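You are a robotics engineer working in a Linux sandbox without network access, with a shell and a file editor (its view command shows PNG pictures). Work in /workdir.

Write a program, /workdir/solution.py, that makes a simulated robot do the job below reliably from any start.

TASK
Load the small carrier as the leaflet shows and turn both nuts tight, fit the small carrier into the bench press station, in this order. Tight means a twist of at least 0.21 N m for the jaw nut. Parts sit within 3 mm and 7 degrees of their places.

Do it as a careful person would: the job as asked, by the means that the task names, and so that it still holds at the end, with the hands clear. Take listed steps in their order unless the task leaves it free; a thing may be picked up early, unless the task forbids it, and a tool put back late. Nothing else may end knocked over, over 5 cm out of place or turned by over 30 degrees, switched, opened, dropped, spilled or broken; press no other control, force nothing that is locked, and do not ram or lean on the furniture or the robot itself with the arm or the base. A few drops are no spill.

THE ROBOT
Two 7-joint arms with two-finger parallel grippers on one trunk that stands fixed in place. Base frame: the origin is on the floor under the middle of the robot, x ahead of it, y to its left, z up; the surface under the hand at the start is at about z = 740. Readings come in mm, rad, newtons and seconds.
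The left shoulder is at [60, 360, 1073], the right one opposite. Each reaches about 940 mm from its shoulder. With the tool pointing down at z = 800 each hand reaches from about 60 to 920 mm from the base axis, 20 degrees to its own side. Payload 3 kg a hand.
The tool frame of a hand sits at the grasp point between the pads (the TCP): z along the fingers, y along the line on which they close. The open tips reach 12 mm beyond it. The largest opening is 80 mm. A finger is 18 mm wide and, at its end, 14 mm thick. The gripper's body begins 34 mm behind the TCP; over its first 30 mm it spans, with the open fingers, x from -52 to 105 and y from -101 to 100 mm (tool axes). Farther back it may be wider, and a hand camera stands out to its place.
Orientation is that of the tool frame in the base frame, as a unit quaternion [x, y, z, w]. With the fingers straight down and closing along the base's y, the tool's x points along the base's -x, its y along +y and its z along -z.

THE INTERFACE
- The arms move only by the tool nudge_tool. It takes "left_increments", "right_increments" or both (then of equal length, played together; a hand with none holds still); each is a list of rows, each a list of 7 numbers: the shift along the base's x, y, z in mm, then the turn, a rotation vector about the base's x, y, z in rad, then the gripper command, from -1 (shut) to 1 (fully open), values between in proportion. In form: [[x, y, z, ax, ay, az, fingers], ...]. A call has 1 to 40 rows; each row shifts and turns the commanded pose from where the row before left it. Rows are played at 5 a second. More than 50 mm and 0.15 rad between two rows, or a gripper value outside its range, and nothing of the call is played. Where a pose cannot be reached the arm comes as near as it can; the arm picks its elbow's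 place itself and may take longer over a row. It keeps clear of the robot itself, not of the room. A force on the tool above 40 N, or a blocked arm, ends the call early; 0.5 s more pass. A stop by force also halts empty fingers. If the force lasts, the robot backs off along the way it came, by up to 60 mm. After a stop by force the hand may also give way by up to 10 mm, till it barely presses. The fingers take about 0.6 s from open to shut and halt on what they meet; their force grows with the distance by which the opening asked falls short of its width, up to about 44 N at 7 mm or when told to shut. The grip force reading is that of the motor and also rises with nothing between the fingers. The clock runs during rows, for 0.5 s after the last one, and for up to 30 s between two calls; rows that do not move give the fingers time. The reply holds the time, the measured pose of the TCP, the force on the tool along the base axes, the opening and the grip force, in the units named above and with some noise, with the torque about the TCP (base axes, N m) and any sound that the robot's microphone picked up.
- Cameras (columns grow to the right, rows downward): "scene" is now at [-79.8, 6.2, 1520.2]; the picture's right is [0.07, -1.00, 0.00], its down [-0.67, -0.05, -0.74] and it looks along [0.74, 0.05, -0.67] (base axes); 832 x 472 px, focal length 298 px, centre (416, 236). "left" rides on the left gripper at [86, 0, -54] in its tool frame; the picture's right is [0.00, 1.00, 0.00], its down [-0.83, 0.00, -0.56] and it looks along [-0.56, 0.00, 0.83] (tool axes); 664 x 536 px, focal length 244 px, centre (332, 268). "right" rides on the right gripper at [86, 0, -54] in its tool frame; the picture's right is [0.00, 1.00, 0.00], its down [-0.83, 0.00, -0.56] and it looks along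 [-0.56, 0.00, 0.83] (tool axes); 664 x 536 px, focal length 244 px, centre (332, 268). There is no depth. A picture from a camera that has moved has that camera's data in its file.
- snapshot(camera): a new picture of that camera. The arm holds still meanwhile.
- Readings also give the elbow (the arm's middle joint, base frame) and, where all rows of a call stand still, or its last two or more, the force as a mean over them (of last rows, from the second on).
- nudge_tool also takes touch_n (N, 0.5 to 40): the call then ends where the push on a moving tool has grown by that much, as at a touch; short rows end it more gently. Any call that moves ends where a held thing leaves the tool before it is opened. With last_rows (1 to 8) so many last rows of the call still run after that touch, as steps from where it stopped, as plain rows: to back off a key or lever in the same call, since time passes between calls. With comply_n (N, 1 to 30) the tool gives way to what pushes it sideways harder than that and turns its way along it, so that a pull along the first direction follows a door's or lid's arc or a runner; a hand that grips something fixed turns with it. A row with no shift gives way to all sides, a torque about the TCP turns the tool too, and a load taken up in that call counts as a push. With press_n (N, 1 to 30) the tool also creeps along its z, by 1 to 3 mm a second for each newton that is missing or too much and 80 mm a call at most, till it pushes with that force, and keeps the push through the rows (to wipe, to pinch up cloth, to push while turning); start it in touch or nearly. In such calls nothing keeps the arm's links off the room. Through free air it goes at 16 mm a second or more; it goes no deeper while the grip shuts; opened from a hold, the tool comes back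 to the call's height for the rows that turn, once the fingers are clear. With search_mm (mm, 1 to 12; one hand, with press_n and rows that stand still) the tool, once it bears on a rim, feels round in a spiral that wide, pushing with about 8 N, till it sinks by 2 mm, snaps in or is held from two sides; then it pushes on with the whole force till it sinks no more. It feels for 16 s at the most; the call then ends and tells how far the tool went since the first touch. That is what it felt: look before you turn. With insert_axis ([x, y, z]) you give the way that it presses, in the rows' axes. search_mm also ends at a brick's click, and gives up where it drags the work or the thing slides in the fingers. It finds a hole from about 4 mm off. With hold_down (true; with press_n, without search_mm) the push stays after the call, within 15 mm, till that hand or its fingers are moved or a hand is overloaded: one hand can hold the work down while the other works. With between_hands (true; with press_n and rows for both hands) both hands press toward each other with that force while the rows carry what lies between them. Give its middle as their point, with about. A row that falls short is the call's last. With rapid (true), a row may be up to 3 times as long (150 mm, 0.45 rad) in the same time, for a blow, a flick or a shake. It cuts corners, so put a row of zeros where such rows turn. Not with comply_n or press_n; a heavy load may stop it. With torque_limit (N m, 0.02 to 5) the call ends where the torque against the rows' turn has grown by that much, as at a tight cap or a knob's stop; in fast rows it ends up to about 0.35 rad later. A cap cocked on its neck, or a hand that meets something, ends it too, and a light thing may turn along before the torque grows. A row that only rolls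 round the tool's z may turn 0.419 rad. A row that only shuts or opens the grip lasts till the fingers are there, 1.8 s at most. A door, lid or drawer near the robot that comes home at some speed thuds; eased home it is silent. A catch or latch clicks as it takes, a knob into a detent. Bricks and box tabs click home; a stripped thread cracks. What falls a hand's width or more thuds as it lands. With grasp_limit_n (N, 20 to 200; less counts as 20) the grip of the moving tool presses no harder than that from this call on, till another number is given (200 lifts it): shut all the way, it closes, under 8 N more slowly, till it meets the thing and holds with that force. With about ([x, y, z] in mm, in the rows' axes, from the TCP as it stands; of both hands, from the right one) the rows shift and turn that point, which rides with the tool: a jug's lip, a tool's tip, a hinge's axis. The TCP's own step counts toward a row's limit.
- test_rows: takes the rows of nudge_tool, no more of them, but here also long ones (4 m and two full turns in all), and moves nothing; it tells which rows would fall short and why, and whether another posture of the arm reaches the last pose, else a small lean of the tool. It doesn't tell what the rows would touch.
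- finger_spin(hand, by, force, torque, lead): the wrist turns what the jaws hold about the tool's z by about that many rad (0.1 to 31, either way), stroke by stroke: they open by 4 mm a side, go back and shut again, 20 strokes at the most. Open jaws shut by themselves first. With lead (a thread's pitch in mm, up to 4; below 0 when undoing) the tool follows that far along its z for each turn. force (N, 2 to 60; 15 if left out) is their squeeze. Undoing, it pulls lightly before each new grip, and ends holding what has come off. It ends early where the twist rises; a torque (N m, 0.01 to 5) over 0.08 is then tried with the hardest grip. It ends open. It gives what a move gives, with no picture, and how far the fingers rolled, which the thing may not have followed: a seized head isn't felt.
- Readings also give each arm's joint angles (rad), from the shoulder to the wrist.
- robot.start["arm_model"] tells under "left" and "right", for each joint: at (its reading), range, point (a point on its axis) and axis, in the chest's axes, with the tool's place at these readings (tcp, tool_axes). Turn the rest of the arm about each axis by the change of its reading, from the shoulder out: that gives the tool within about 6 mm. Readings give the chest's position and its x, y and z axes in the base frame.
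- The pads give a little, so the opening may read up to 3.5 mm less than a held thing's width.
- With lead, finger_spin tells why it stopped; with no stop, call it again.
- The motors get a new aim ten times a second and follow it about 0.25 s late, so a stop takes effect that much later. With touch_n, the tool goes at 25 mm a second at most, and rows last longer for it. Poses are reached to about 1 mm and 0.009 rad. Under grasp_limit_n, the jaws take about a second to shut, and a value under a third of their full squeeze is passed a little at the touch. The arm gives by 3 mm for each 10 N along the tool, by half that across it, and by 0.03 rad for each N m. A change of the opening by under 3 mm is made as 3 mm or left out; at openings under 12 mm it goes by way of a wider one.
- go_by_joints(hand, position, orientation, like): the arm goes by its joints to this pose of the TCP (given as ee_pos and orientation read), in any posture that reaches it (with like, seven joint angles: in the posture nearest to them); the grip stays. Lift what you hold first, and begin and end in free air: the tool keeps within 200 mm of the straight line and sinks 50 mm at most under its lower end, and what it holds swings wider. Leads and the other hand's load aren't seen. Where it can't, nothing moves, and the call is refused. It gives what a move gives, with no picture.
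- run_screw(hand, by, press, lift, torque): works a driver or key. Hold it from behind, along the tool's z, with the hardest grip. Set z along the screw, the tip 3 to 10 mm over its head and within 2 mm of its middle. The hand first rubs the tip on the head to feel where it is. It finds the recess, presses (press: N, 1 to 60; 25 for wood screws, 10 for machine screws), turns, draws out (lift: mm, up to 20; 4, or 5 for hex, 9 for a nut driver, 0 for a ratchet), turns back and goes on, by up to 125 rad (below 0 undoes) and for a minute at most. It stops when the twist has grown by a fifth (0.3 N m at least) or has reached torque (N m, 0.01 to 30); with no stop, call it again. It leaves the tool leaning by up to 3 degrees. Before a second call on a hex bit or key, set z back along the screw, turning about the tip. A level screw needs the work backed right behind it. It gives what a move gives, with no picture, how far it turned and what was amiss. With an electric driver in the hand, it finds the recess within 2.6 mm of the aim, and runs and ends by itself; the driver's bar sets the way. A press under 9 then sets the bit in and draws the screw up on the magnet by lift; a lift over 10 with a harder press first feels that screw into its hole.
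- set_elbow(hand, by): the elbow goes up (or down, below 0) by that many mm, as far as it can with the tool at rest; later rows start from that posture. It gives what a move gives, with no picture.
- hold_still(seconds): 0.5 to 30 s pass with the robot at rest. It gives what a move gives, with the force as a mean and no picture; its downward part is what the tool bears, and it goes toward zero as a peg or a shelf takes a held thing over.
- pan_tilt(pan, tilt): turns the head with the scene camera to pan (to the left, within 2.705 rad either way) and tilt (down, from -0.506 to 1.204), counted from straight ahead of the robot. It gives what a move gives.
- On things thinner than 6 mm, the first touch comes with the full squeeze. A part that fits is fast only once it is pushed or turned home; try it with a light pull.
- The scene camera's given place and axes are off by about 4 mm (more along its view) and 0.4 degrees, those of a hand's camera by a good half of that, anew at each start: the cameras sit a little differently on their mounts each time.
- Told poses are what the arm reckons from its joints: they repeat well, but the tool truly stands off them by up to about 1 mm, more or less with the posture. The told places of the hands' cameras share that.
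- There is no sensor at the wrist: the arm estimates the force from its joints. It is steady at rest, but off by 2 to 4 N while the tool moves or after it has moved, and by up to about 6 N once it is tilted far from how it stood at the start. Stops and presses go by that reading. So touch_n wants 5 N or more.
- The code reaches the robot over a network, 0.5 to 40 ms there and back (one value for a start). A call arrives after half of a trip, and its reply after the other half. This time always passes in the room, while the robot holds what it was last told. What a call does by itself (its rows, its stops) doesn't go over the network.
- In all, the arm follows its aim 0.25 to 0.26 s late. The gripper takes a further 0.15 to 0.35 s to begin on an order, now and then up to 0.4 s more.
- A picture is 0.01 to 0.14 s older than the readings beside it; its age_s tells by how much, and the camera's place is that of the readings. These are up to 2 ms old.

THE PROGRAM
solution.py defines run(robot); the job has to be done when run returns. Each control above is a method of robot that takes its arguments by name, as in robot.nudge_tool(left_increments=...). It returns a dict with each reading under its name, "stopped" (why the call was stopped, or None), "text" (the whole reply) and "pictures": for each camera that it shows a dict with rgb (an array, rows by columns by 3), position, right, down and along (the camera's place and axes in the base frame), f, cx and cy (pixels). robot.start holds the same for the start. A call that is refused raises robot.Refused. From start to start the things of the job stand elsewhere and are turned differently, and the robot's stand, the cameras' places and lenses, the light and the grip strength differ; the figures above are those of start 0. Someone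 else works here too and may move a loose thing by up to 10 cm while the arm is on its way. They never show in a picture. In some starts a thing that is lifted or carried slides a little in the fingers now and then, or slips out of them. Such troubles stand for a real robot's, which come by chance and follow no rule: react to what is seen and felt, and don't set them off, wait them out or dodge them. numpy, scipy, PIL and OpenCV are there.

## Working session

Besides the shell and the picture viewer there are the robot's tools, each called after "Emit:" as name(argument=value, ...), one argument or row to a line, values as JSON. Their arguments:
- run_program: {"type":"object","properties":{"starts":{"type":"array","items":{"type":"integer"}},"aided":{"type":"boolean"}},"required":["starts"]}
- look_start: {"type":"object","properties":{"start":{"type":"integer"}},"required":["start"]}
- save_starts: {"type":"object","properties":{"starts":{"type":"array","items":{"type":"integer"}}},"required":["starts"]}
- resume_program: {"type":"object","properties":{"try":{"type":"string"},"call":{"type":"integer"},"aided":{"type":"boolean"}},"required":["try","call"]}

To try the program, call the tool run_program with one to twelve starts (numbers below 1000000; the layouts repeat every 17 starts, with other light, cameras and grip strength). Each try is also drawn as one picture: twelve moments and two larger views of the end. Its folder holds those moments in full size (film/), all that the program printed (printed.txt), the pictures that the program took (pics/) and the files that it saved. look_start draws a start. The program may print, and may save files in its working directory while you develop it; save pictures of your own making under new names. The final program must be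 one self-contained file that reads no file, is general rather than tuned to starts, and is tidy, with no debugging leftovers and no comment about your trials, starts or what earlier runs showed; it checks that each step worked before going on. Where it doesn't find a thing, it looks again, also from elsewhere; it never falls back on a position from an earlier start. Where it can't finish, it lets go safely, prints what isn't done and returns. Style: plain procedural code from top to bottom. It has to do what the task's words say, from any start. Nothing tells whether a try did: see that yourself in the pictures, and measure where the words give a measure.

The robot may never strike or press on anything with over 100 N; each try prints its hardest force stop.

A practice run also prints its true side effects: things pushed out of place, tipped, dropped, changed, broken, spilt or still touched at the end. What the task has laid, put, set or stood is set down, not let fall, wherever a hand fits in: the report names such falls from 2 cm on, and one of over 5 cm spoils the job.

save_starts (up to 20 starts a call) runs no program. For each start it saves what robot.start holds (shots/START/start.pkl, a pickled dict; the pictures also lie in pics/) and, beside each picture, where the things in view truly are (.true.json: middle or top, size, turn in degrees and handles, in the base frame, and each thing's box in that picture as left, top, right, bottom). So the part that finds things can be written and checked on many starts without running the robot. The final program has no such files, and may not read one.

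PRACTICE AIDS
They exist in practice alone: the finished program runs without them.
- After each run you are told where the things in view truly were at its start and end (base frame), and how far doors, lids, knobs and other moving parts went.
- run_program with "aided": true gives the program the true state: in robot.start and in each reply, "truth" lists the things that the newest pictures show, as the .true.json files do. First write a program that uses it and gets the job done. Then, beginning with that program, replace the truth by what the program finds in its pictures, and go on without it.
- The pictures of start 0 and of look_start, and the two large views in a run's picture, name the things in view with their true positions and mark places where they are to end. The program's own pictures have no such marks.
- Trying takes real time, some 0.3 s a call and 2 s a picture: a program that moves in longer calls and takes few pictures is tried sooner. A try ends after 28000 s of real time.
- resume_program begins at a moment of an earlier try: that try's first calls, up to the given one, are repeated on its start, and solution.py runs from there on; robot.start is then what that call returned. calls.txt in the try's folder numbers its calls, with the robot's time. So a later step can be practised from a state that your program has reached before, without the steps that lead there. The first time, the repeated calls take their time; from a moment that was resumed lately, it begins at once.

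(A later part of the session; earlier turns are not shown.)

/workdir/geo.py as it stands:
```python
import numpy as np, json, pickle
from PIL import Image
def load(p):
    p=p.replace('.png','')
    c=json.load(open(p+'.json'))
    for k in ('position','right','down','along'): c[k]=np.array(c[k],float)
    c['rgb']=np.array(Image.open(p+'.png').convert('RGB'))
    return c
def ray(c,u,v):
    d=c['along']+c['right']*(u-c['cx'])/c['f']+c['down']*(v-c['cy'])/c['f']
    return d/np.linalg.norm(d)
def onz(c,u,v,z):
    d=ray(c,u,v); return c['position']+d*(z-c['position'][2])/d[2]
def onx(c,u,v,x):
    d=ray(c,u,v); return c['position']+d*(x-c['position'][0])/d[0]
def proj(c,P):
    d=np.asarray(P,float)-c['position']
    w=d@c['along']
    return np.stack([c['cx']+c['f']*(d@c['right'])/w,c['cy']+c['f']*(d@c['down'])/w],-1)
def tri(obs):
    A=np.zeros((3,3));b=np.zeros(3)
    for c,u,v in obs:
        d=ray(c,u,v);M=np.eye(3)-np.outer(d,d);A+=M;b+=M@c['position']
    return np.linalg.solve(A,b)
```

Emit:
run_program(
  starts=[2],
  aided=true,
)

```text
start 2: the program ran to its end; ended at 57 s after 57 calls; force stops 0; side effects: none; picture: runs/004_start2/film.png
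truly, at the start (base frame, mm): small carrier middle [682.0, 93.0, 789.0], turned -90.0 degrees; carrier dowel middle [610.0, 397.0, 757.0], turned -85.0 degrees; side plate middle [672.0, 377.0, 767.0], turned -85.0 degrees; carrier dowel middle [613.0, 352.0, 757.0], turned -85.0 degrees; side plate middle [680.0, 277.0, 767.0], turned -85.0 degrees; nylon pad middle [785.0, 274.0, 758.0], turned -85.0 degrees; finned head middle [775.0, 397.0, 781.0], turned -85.0 degrees; clamp jaw middle [708.0, -104.0, 763.0], turned -88.0 degrees; short guide middle [579.0, -43.0, 764.0], turned -88.0 degrees; guide drift middle [582.0, -131.0, 761.0], turned -88.0 degrees; short guide middle [581.0, -87.0, 764.0], turned -88.0 degrees; guide drift middle [584.0, -175.0, 761.0], turned -88.0 degrees; jaw nut middle [640.0, -67.0, 765.0], turned -88.0 degrees; jaw nut middle [643.0, -147.0, 765.0], turned -88.0 degrees; bench press station top [910.0, 90.0, 770.0], turned -90.0 degrees; jaw board middle [647.0, -107.0, 752.0], turned -88.0 degrees
truly, at the end (base frame, mm): small carrier middle [682.0, 93.0, 789.0], turned -90.0 degrees; carrier dowel middle [610.0, 397.0, 757.0], turned -85.0 degrees; side plate middle [672.0, 377.0, 767.0], turned -85.0 degrees; carrier dowel middle [613.0, 352.0, 757.0], turned -85.0 degrees; side plate middle [680.0, 277.0, 767.0], turned -85.0 degrees; nylon pad middle [785.0, 274.0, 758.0], turned -85.0 degrees; finned head middle [775.0, 397.0, 781.0], turned -85.0 degrees; clamp jaw middle [680.0, -93.0, 763.0], turned -87.0 degrees; short guide middle [579.0, -43.0, 764.0], turned -88.0 degrees; guide drift middle [582.0, -131.0, 761.0], turned -88.0 degrees; short guide middle [581.0, -87.0, 764.0], turned -88.0 degrees; guide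 drift middle [584.0, -175.0, 761.0], turned -88.0 degrees; jaw nut middle [640.0, -67.0, 765.0], turned -88.0 degrees; jaw nut middle [643.0, -147.0, 765.0], turned -88.0 degrees; bench press station top [910.0, 90.0, 770.0], turned -90.0 degrees; head board middle [720.0, 331.0, 747.0], turned -85.0 degrees
eft t 24.3 p [696.3  63.  887.7] rv [-0.35  0.24 45.39] F [0.6, -0.9, -0.6] T [0.09, -0.05, -0.28] w 80.0 0.1 stop None
go left t 26.5 p [649.6 330.4 980.6] rv [-0.11 -0.34 -0.11] F [0.5, -1.2, 0.0] T [0.38, -0.11, -0.29] w 80.0 0.0 stop None
go left t 27.8 p [734.  331.5 917.4] rv [ 0.46 24.13 -0.12] F [-0.1, 0.4, 0.8] T [0.05, -0.13, -0.32] w 80.0 0.1 stop None
go left t 29.3 p [765.6 397.  875.4] rv [-0.34  0.    0.  ] F [0.8, -1.9, -0.4] T [0.38, -0.05, -0.2] w 80.0 0.1 stop None
go left t 30.9 p [740.7 396.5 851.8] rv [  0.23 -31.21   0.  ] F [0.7, 0.1, 0.8] T [0.24, 0.13, -0.15] w 80.0 0.2 stop None
go left t 32.4 p [781.8 274.6 838.2] rv [0.   0.23 0.23] F [0.8, -0.6, 2.2] T [0.09, 0.05, -0.21] w 80.0 0.1 stop None
go left t 33.7 p [689.1 276.9 818. ] rv [ -0.11 -11.25   0.  ] F [-0.1, -0.3, 1.4] T [-0.07, -0.15, -0.13] w 80.0 0.0 stop None
go left t 34.9 p [621.4 374.7 808.7] rv [ -0.23 -10.91  -0.23] F [0.9, -1.9, 1.7] T [0.27, 0.13, -0.32] w 80.0 0.0 stop None
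go left t 36.4 p [649.8 330.9 980.1] rv [0.46 0.34 0.  ] F [0.7, 0.1, -0.1] T [-0.13, 0.04, -0.19] w 80.0 0.1 stop None
go left t 39.5 p [774.8 420.8 856.5] rv [-16.89 -16.5  -89.03] F [0.9, -0.6, 0.1] T [0.05, 0.08, -0.41] w 80.0 0.1 stop None
go left t 42.7 p [649.3 399.8 998.6] rv [0.11 0.11 0.34] F [1.6, -1.2, 0.7] T [0.07, 0.2, -0.08] w 80.0 0.0 stop None
go right t 45.1 p [ 668.4 -106.3  872.2] rv [ 0.   24.24  0.  ] F [-0.4, -0.3, 0.1] T [0.05, -0.04, 0.0] w 80.0 0.1 stop None
go right t 46.5 p [ 715.7 -104.9  828.3] rv [ 0.23 -0.11 -0.23] F [0.8, 0.0, 1.5] T [-0.05, 0.11, -0.12] w 80.0 0.1 stop None
go right t 47.6 p [ 649.5 -106.1  812.3] rv [ -0.11 -11.02   0.  ] F [-0.7, -0.5, 0.7] T [0.07, -0.12, -0.15] w 80.0 0.0 stop None
go right t 48.6 p [ 586.8 -110.7  813.5] rv [ -0.23 -16.1    0.11] F [-1.6, 0.7, 1.3] T [-0.17, -0.24, -0.12] w 80.0 0.0 stop None
go right t 50.1 p [ 649.8 -100.7 1000.8] rv [ 0.23 -0.11  0.34] F [-0.5, -1.8, 1.0] T [0.01, -0.16, -0.02] w 80.0 0.2 stop None
go right t 52.3 p [786.5  81.5 924.2] rv [  0.   -14.95  -0.34] F [-0.6, 0.6, 1.3] T [-0.04, -0.09, -0.17] w 80.0 0.1 stop None
go right t 53.2 p [786.2  81.6 923. ] rv [  0.   -14.95  -0.34] F [0.1, 1.8, 0.1] T [-0.29, -0.04, -0.07] w 80.0 0.0 stop None
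go right t 54.0 p [788.   80.1 923. ] rv [  0.11 -15.17   0.46] F [1.1, 1.5, 0.8] T [-0.14, -0.01, -0.23] w 80.0 0.1 stop None
go right t 56.5 p [747.6  13.5 980.8] rv [  8.05 -45.57  18.94] F [-1.1, 0.3, 0.2] T [-0.04, -0.03, -0.24] w 80.0 0.1 stop None
```

```bash
cd /workdir; cat runs/004_start2/printed.txt | cut -c1-150 | head -16; ls runs/004_start2/pics/*.png; cat > sheet.py <<'E'
import sys
from PIL import Image, ImageDraw
def sheet(out,files,cols=2,crop=None,scale=1.0,rot=True):
    ims=[]
    for f in files:
        im=Image.open(f).convert('RGB')
        if crop: im=im.crop(crop)
        if rot and 'scene' not in f and 'film' not in f: im=im.rotate(180)
        im=im.resize((int(im.width*scale),int(im.height*scale)),Image.LANCZOS)
        ImageDraw.Draw(im).text((3,3),f.split('/')[-1],fill=(255,255,0))
        ims.append(im)
    w=max(i.width for i in ims);h=max(i.height for i in ims)
    W=Image.new('RGB',(cols*w,h*((len(ims)+cols-1)//cols)))
    for k,im in enumerate(ims): W.paste(im,((k%cols)*w,(k//cols)*h))
    W.save(out)
E
python3 - <<'E'
from sheet import *
import glob
fs=[f for f in sorted(glob.glob('runs/004_start2/pics/*.png')) if '/000' not in f]
sheet('pics/s1.png',fs[:6],3,(182,120,482,400),2)
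sheet('pics/s2.png',fs[11:18],3,(112,60,552,440),1.4)
sheet('pics/s3.png',fs[18:26],3,(72,40,592,456),1.2)
E
```

```text
[{'name': 'small carrier', 'centre': [682.0, 93.0, 789.0], 'size': [160.0, 207.0, 98.0], 'yaw': -90.0, 'tilt': 0, 'foot_top_z': [740.0, 838.0], 'handl
go right t 1.8 p [ 499.4 -349.7 1049.6] rv [ 0.23 -0.11  0.  ] F [-1.9, -0.1, -0.5] T [0.0, -0.06, -0.16] w 80.0 0.0 stop None
go left t 4.3 p [724.9 129.5 913.9] rv [-0.23 27.54 -0.12] F [0.7, -1.0, 1.3] T [0.14, -0.37, -0.32] w 80.0 0.0 stop None
go left t 5.9 p [684.1  93.6 888.3] rv [0.23 0.11 0.23] F [1.4, -1.8, 2.1] T [0.31, 0.05, -0.4] w 80.0 0.0 stop None
go left t 7.0 p [671.7  92.8 853.5] rv [ -0.35 -15.87   0.  ] F [0.7, 0.1, 1.6] T [-0.11, 0.13, -0.2] w 80.0 0.1 stop None
go left t 9.0 p [696.2 122.2 887.2] rv [  0.    -0.24 -45.28] F [0.9, -1.7, 1.2] T [0.19, 0.23, -0.1] w 80.0 0.0 stop None
go left t 10.9 p [727.  136.  888.8] rv [  0.25   0.13 -90.  ] F [-0.1, -0.9, 0.3] T [0.08, -0.11, -0.08] w 80.0 0.2 stop None
go left t 12.1 p [727.  155.8 848.1] rv [-16.49 -16.75 -88.72] F [-0.7, -0.9, 0.8] T [0.04, 0.07, -0.15] w 80.0 0.1 stop None
go left t 14.1 p [757.3 124.  888.1] rv [  -0.15   -0.   -135.08] F [0.7, -0.6, 1.8] T [0.0, -0.1, -0.11] w 80.0 0.0 stop None
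go left t 16.0 p [770.3  93.9 889. ] rv [  -0.18    0.36 -179.88] F [0.0, -1.1, 0.9] T [0.16, 0.0, -0.18] w 80.0 0.0 stop None
go left t 19.1 p [726.9  77.3 893.8] rv [ 19.21  18.7  -88.62] F [1.6, -0.2, 0.1] T [0.02, -0.06, -0.06] w 80.0 0.0 stop None
go left t 21.0 p [732.8  82.6 893.8] rv [ 11.5   21.93 -53.32] F [0.4, -0.7, 0.8] T [0.11, -0.1, -0.3] w 80.0 0.0 stop None
go left t 24.3 p [696.3  63.  887.7] rv [-0.35  0.24 45.39] F [0.6, -0.9, -0.6] T [0.09, -0.05, -0.28] w 80.0 0.1 stop None
go left t 26.5 p [649.6 330.4 980.6] rv [-0.11 -0.34 -0.11] F [0.5, -1.2, 0.0] T [0.38, -0.11, -0.29] w 80.0 0.0 stop None
go left t 27.8 p [734.  331.5 917.4] rv [ 0.46 24.13 -0.12] F [-0.1, 0.4, 0.8] T [0.05, -0.13, -0.32] w 80.0 0.1 stop None
go left t 29.3 p [765.6 397.  875.4] rv [-0.34  0.    0.  ] F [0.8, -1.9, -0.4] T [0.38, -0.05, -0.2] w 80.0 0.1 stop None
runs/004_start2/pics/000_left.png
runs/004_start2/pics/000_right.png
runs/004_start2/pics/000_scene.png
runs/004_start2/pics/003_left.png
runs/004_start2/pics/006_left.png
runs/004_start2/pics/008_left.png
runs/004_start2/pics/010_left.png
runs/004_start2/pics/013_left.png
runs/004_start2/pics/015_left.png
runs/004_start2/pics/017_left.png
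runs/004_start2/pics/020_left.png
runs/004_start2/pics/022_left.png
runs/004_start2/pics/024_left.png
runs/004_start2/pics/027_left.png
runs/004_start2/pics/030_left.png
runs/004_start2/pics/032_left.png
runs/004_start2/pics/035_left.png
runs/004_start2/pics/037_left.png
runs/004_start2/pics/039_left.png
runs/004_start2/pics/041_left.png
runs/004_start2/pics/045_left.png
runs/004_start2/pics/049_right.png
runs/004_start2/pics/051_right.png
runs/004_start2/pics/053_right.png
runs/004_start2/pics/056_right.png
runs/004_start2/pics/059_right.png
runs/004_start2/pics/061_right.png
runs/004_start2/pics/064_right.png
runs/004_start2/pics/066_right.png
```

View /workdir/pics/s1.png

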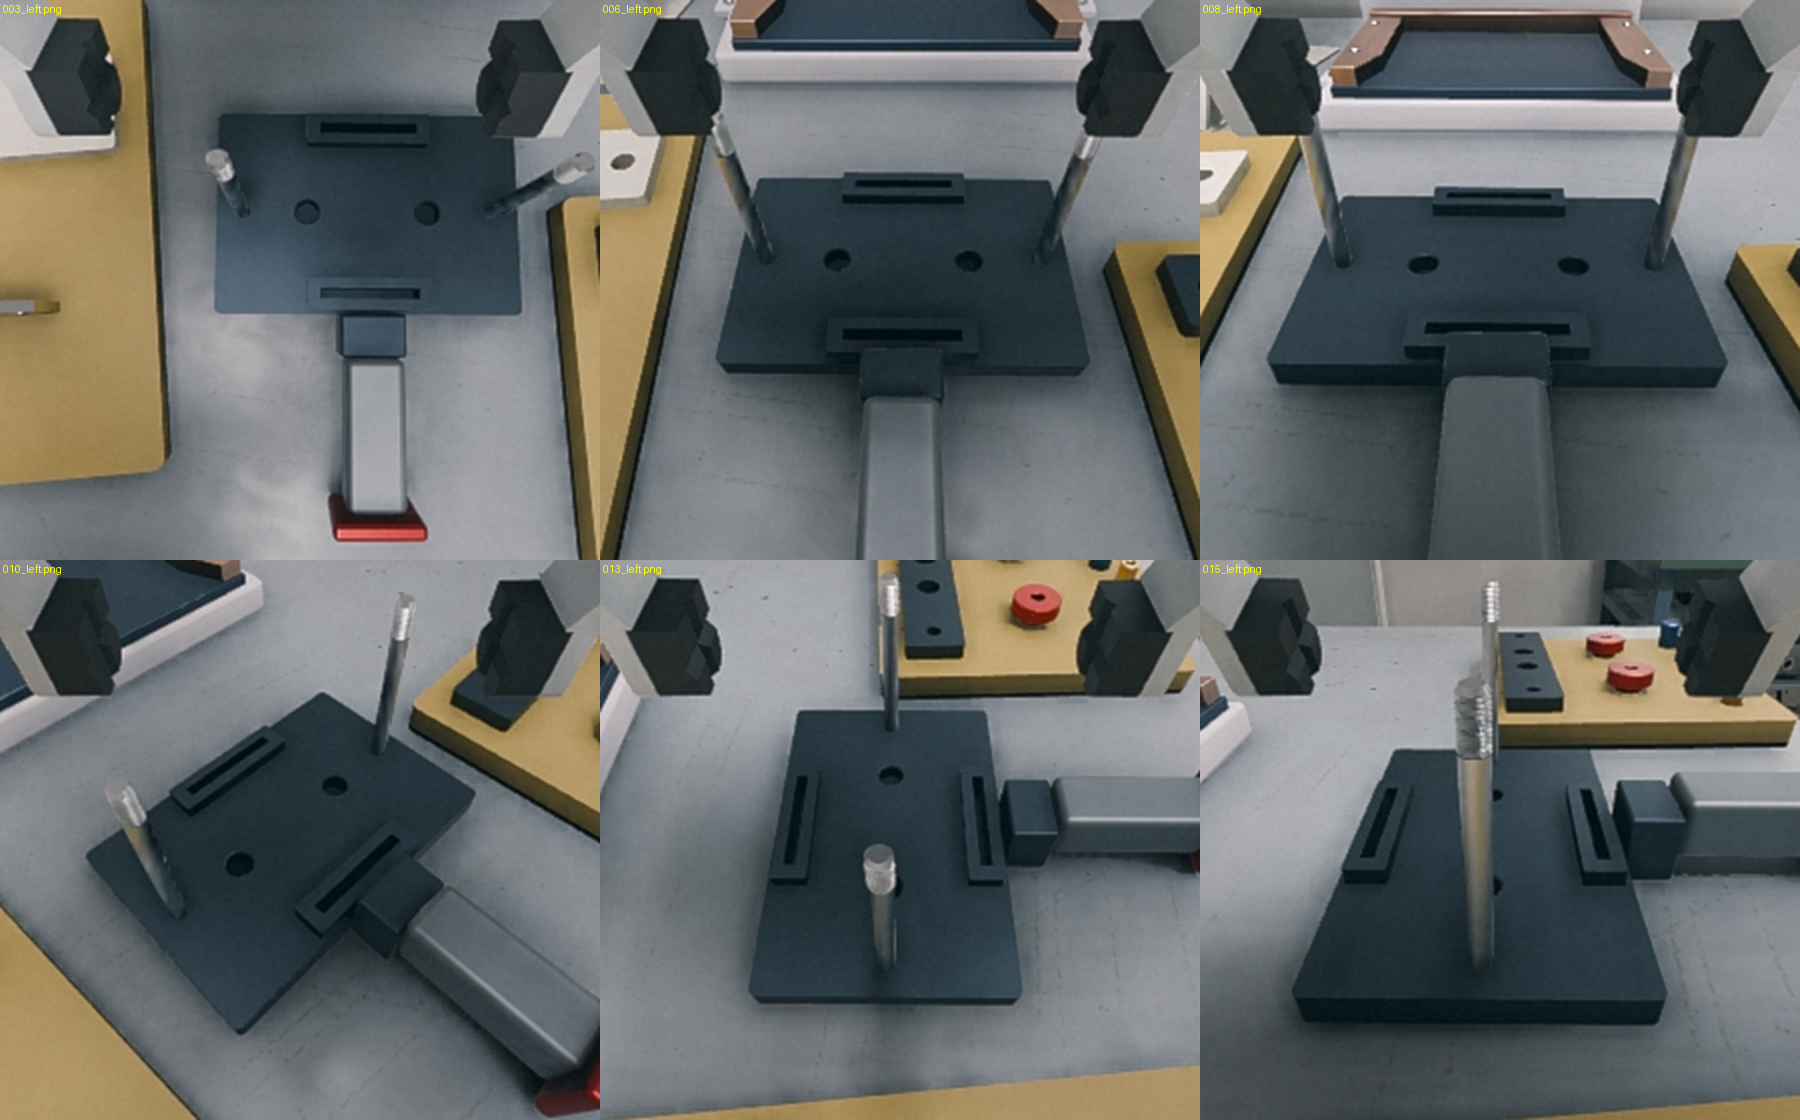

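View /workdir/pics/s2.png

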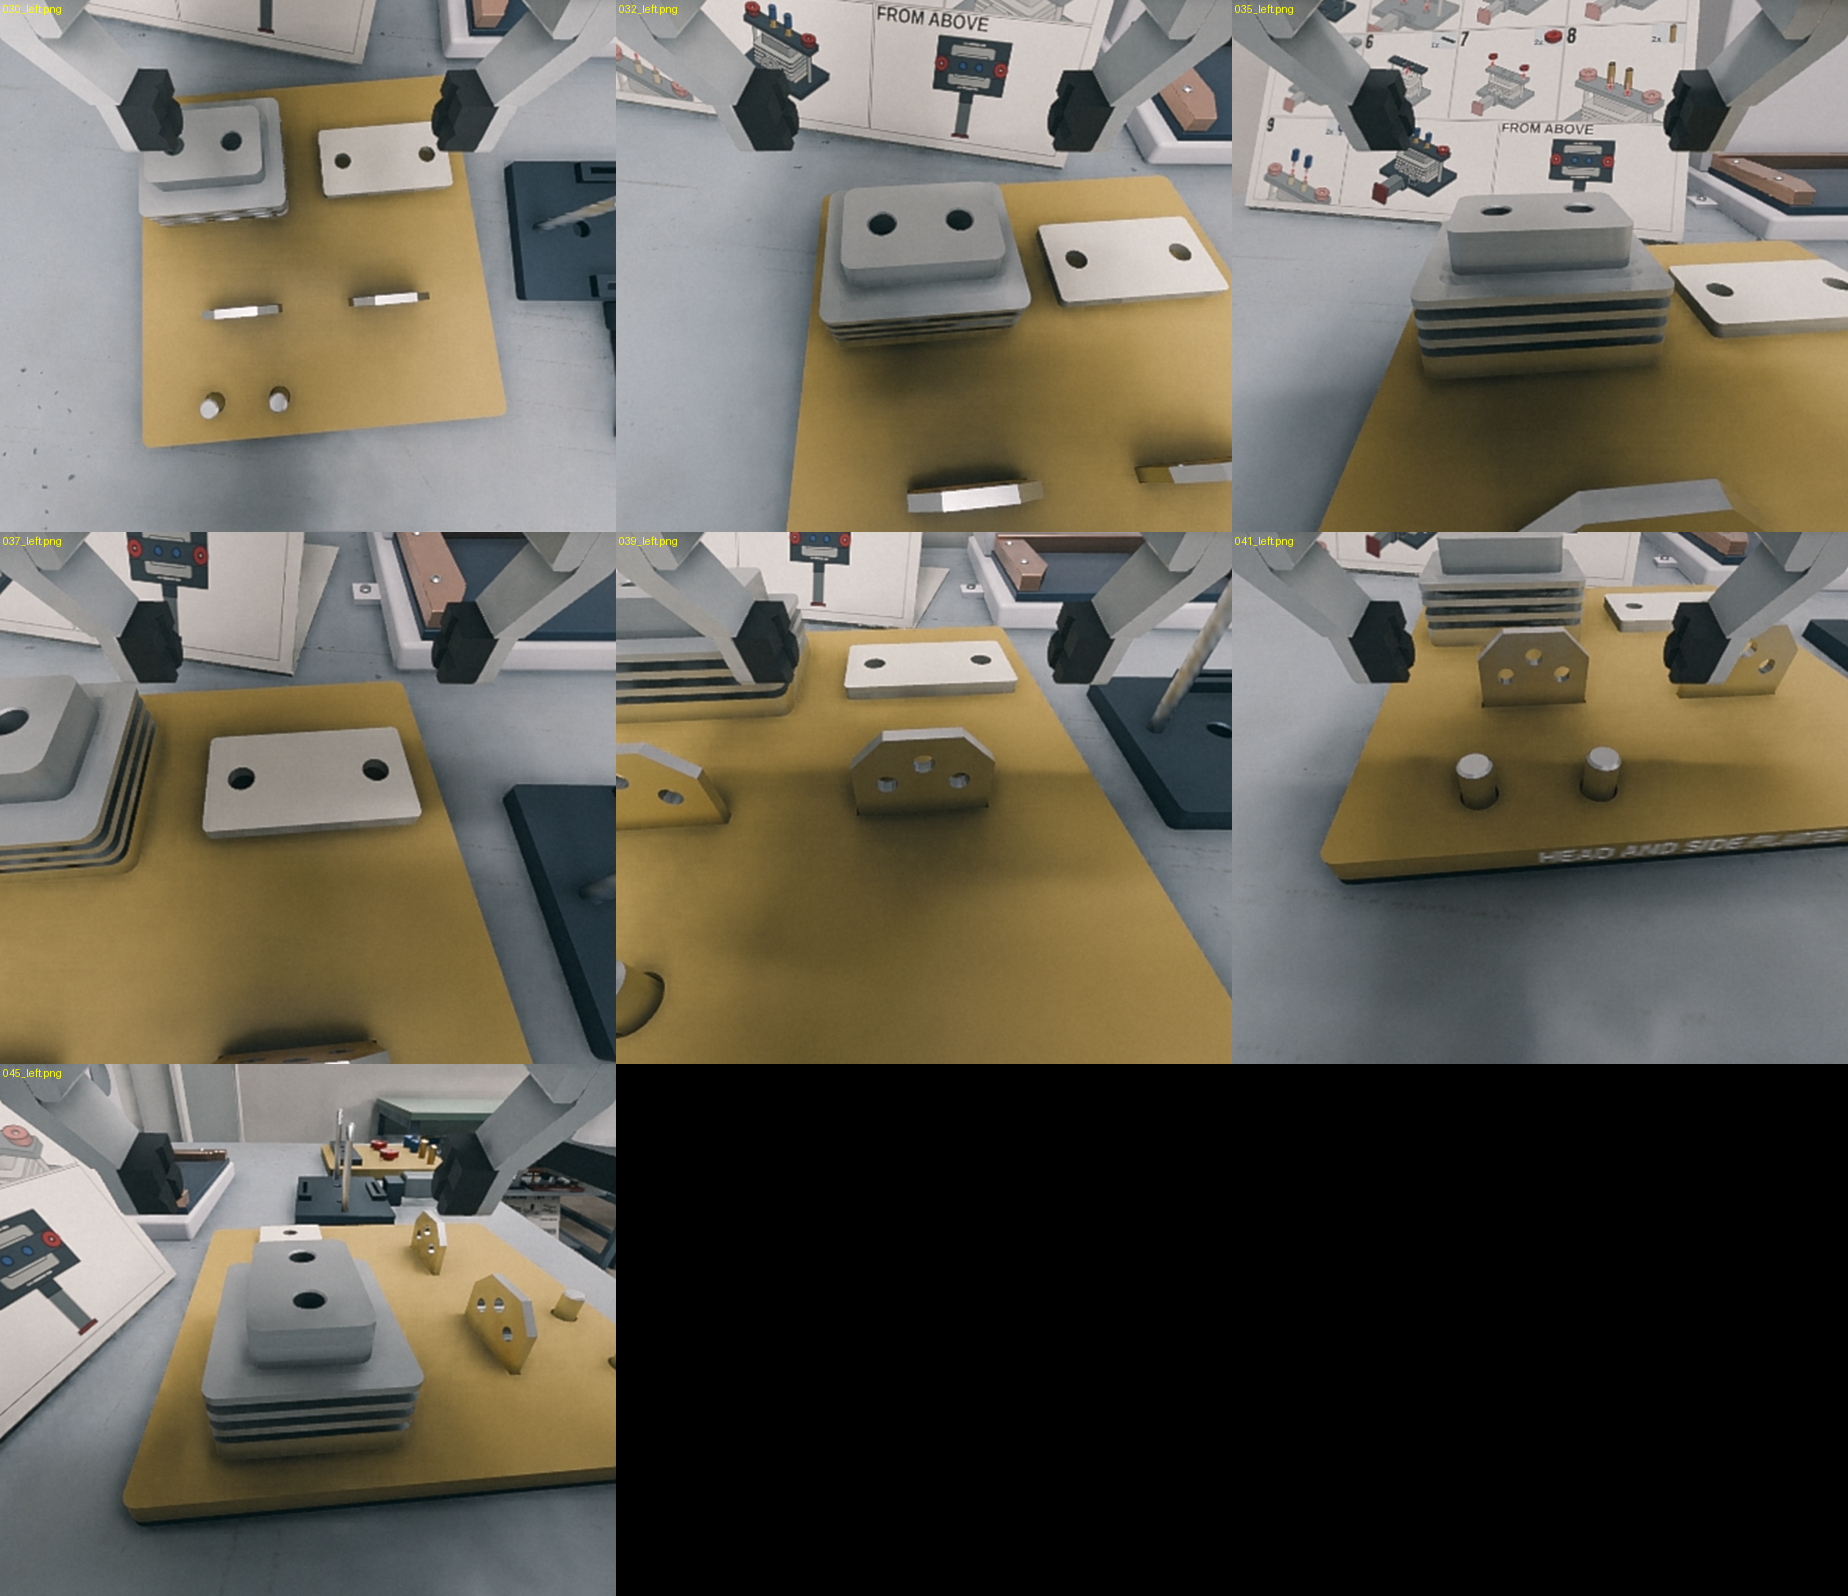

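View /workdir/pics/s3.png

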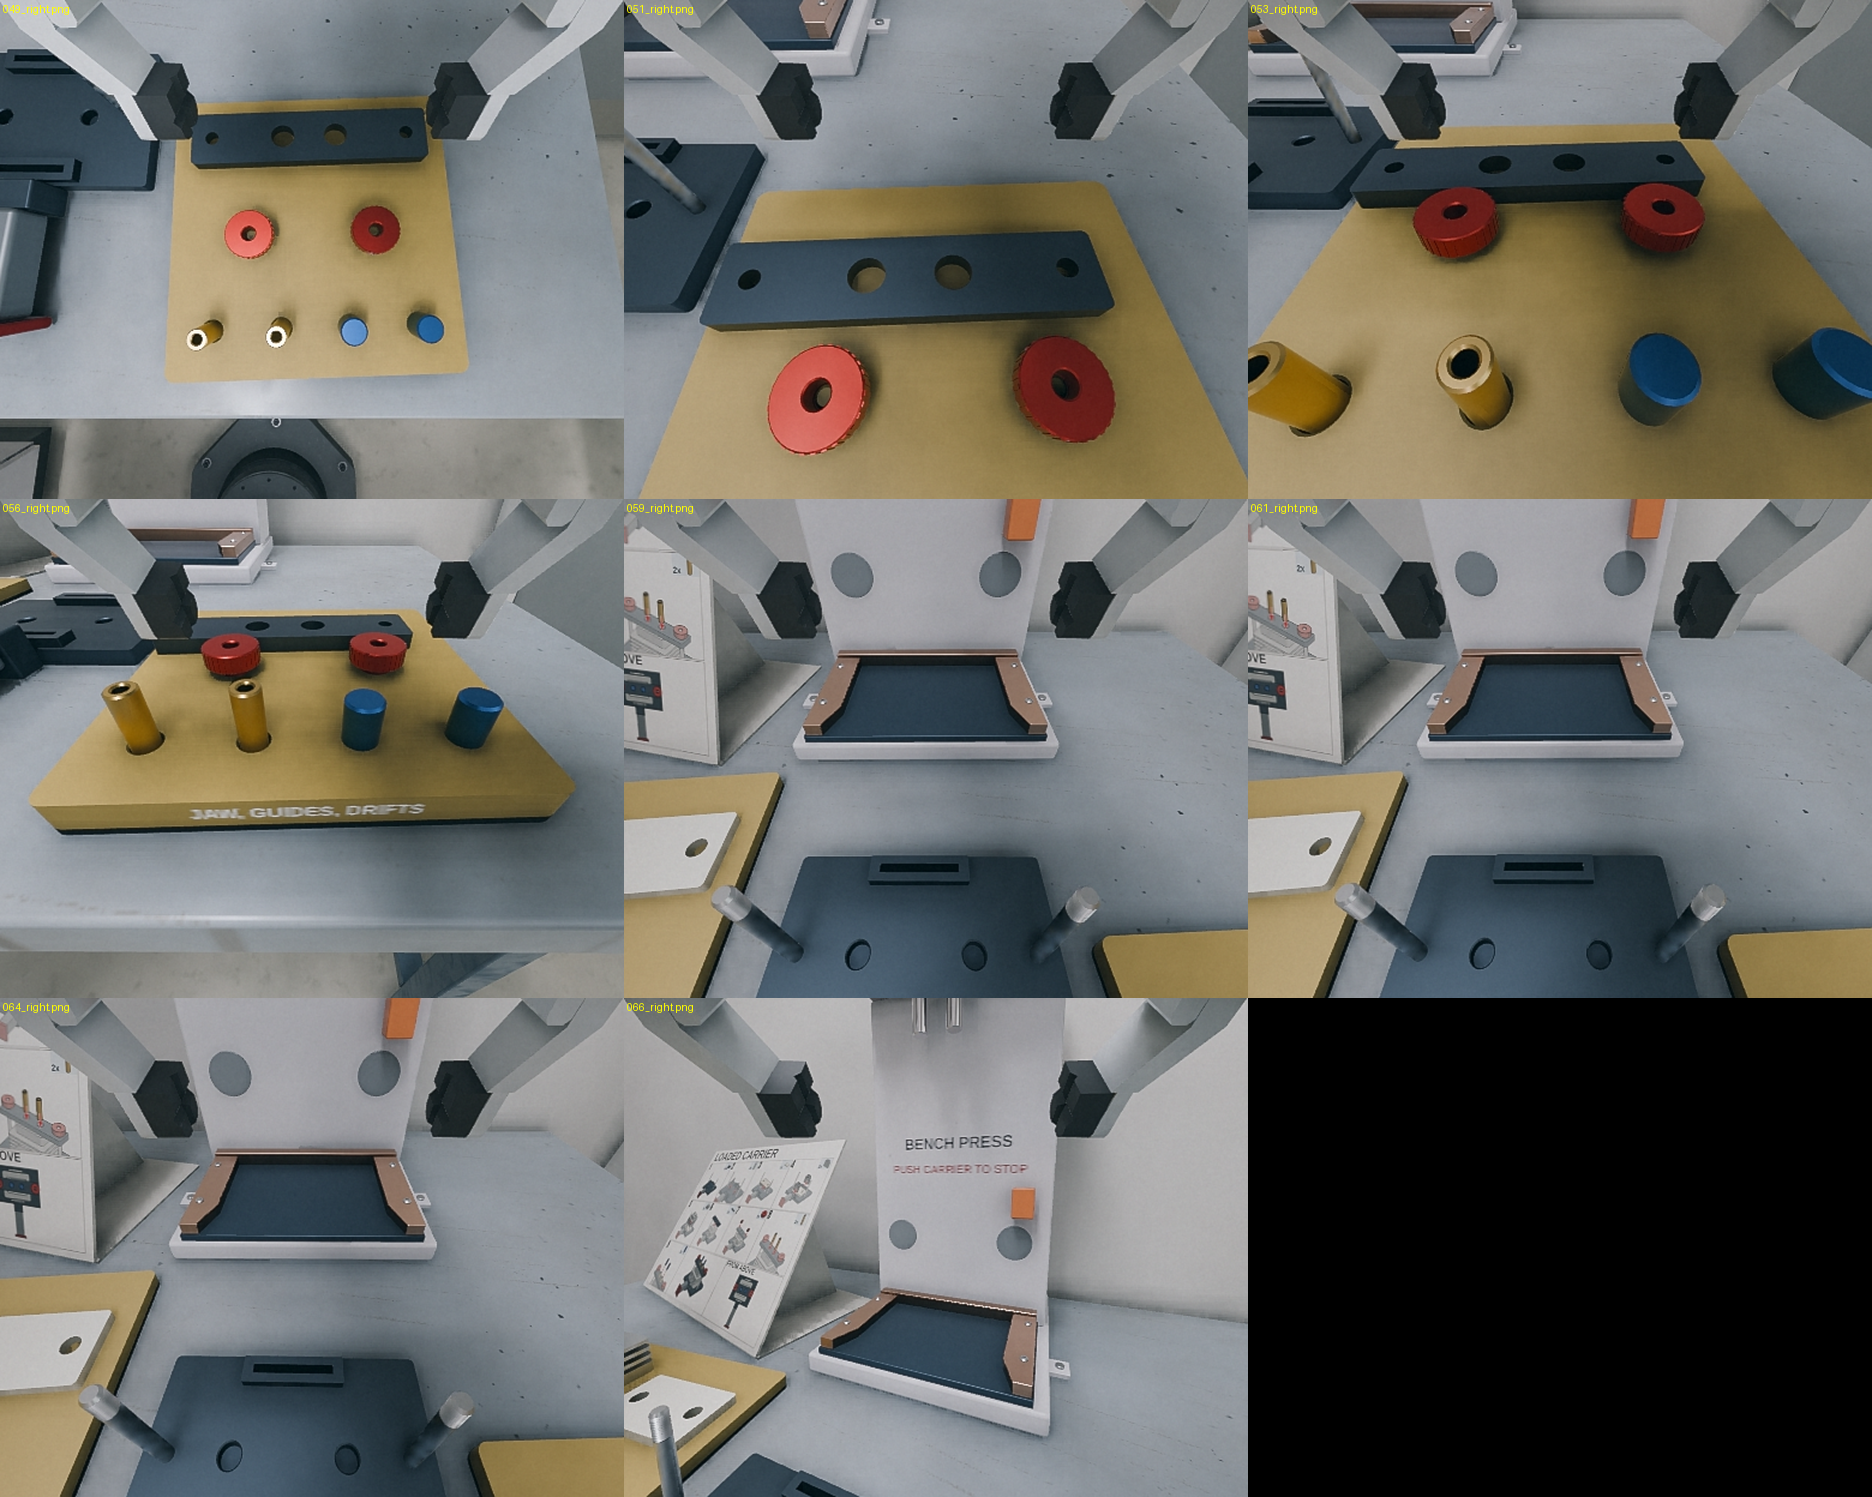

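```bash
cd /workdir; cat >> geo.py <<'E'
import cv2
def ortho(c,org,yaw,z,ext,res=0.2,grid=10):
    """top view in the frame at org with x along yaw; picture up = +x, left = +y. ext=(x0,x1,y0,y1)"""
    x0,x1,y0,y1=ext
    xs=np.arange(x1,x0,-res); ys=np.arange(y1,y0,-res)
    X,Y=np.meshgrid(xs,ys,indexing='ij')
    a=np.radians(yaw)
    P=np.stack([org[0]+X*np.cos(a)-Y*np.sin(a),org[1]+X*np.sin(a)+Y*np.cos(a),np.full_like(X,z)],-1)
    uv=(proj(c,P)-0.5).astype(np.float32)
    im=cv2.remap(c['rgb'],uv[...,0],uv[...,1],cv2.INTER_CUBIC)
    if grid:
        for x in range(int(np.ceil(x0/grid))*grid,int(x1)+1,grid):
            for y in range(int(np.ceil(y0/grid))*grid,int(y1)+1,grid):
                cv2.circle(im,(int(round((y1-y)/res)),int(round((x1-x)/res))),1,(0,255,0),-1)
            cv2.putText(im,str(x),(0,int((x1-x)/res)+4),0,0.35,(255,255,0),1)
        for y in range(int(np.ceil(y0/grid))*grid,int(y1)+1,grid):
            cv2.putText(im,str(y),(int((y1-y)/res)-8,10),0,0.35,(255,255,0),1)
    return im
def vortho(c,org,yaw,ext,res=0.2,grid=10):
    """vertical plane through org, horizontal axis along yaw. ext=(s0,s1,z0,z1)"""
    s0,s1,z0,z1=ext
    Z,Sx=np.meshgrid(np.arange(z1,z0,-res),np.arange(s0,s1,res),indexing='ij')
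    a=np.radians(yaw)
    P=np.stack([org[0]+Sx*np.cos(a),org[1]+Sx*np.sin(a),Z],-1)
    uv=(proj(c,P)-0.5).astype(np.float32)
    im=cv2.remap(c['rgb'],uv[...,0],uv[...,1],cv2.INTER_CUBIC)
    for z in range(int(np.ceil(z0/grid))*grid,int(z1)+1,grid):
        for s in range(int(np.ceil(s0/grid))*grid,int(s1)+1,grid):
            cv2.circle(im,(int(round((s-s0)/res)),int(round((z1-z)/res))),1,(0,255,0),-1)
        cv2.putText(im,str(z),(0,int((z1-z)/res)+4),0,0.35,(255,255,0),1)
    for s in range(int(np.ceil(s0/grid))*grid,int(s1)+1,grid):
        cv2.putText(im,str(s),(int((s-s0)/res)-8,10),0,0.35,(255,255,0),1)
    return im
def gam(im,g=0.6): return (255*(im/255.)**g).astype(np.uint8)
def save(p,im): Image.fromarray(im).save(p)
E
python3 - <<'E'
from geo import *
D='runs/004_start2/pics/'
ims=[gam(ortho(load(D+n+'_left'),(732,93),0,752,(-70,65,-95,95),0.2)) for n in('003','022','006','020')]
save('pics/o1.png',np.vstack([np.hstack(ims[:2]),np.hstack(ims[2:])]))
E
```

```text
(no output)
```

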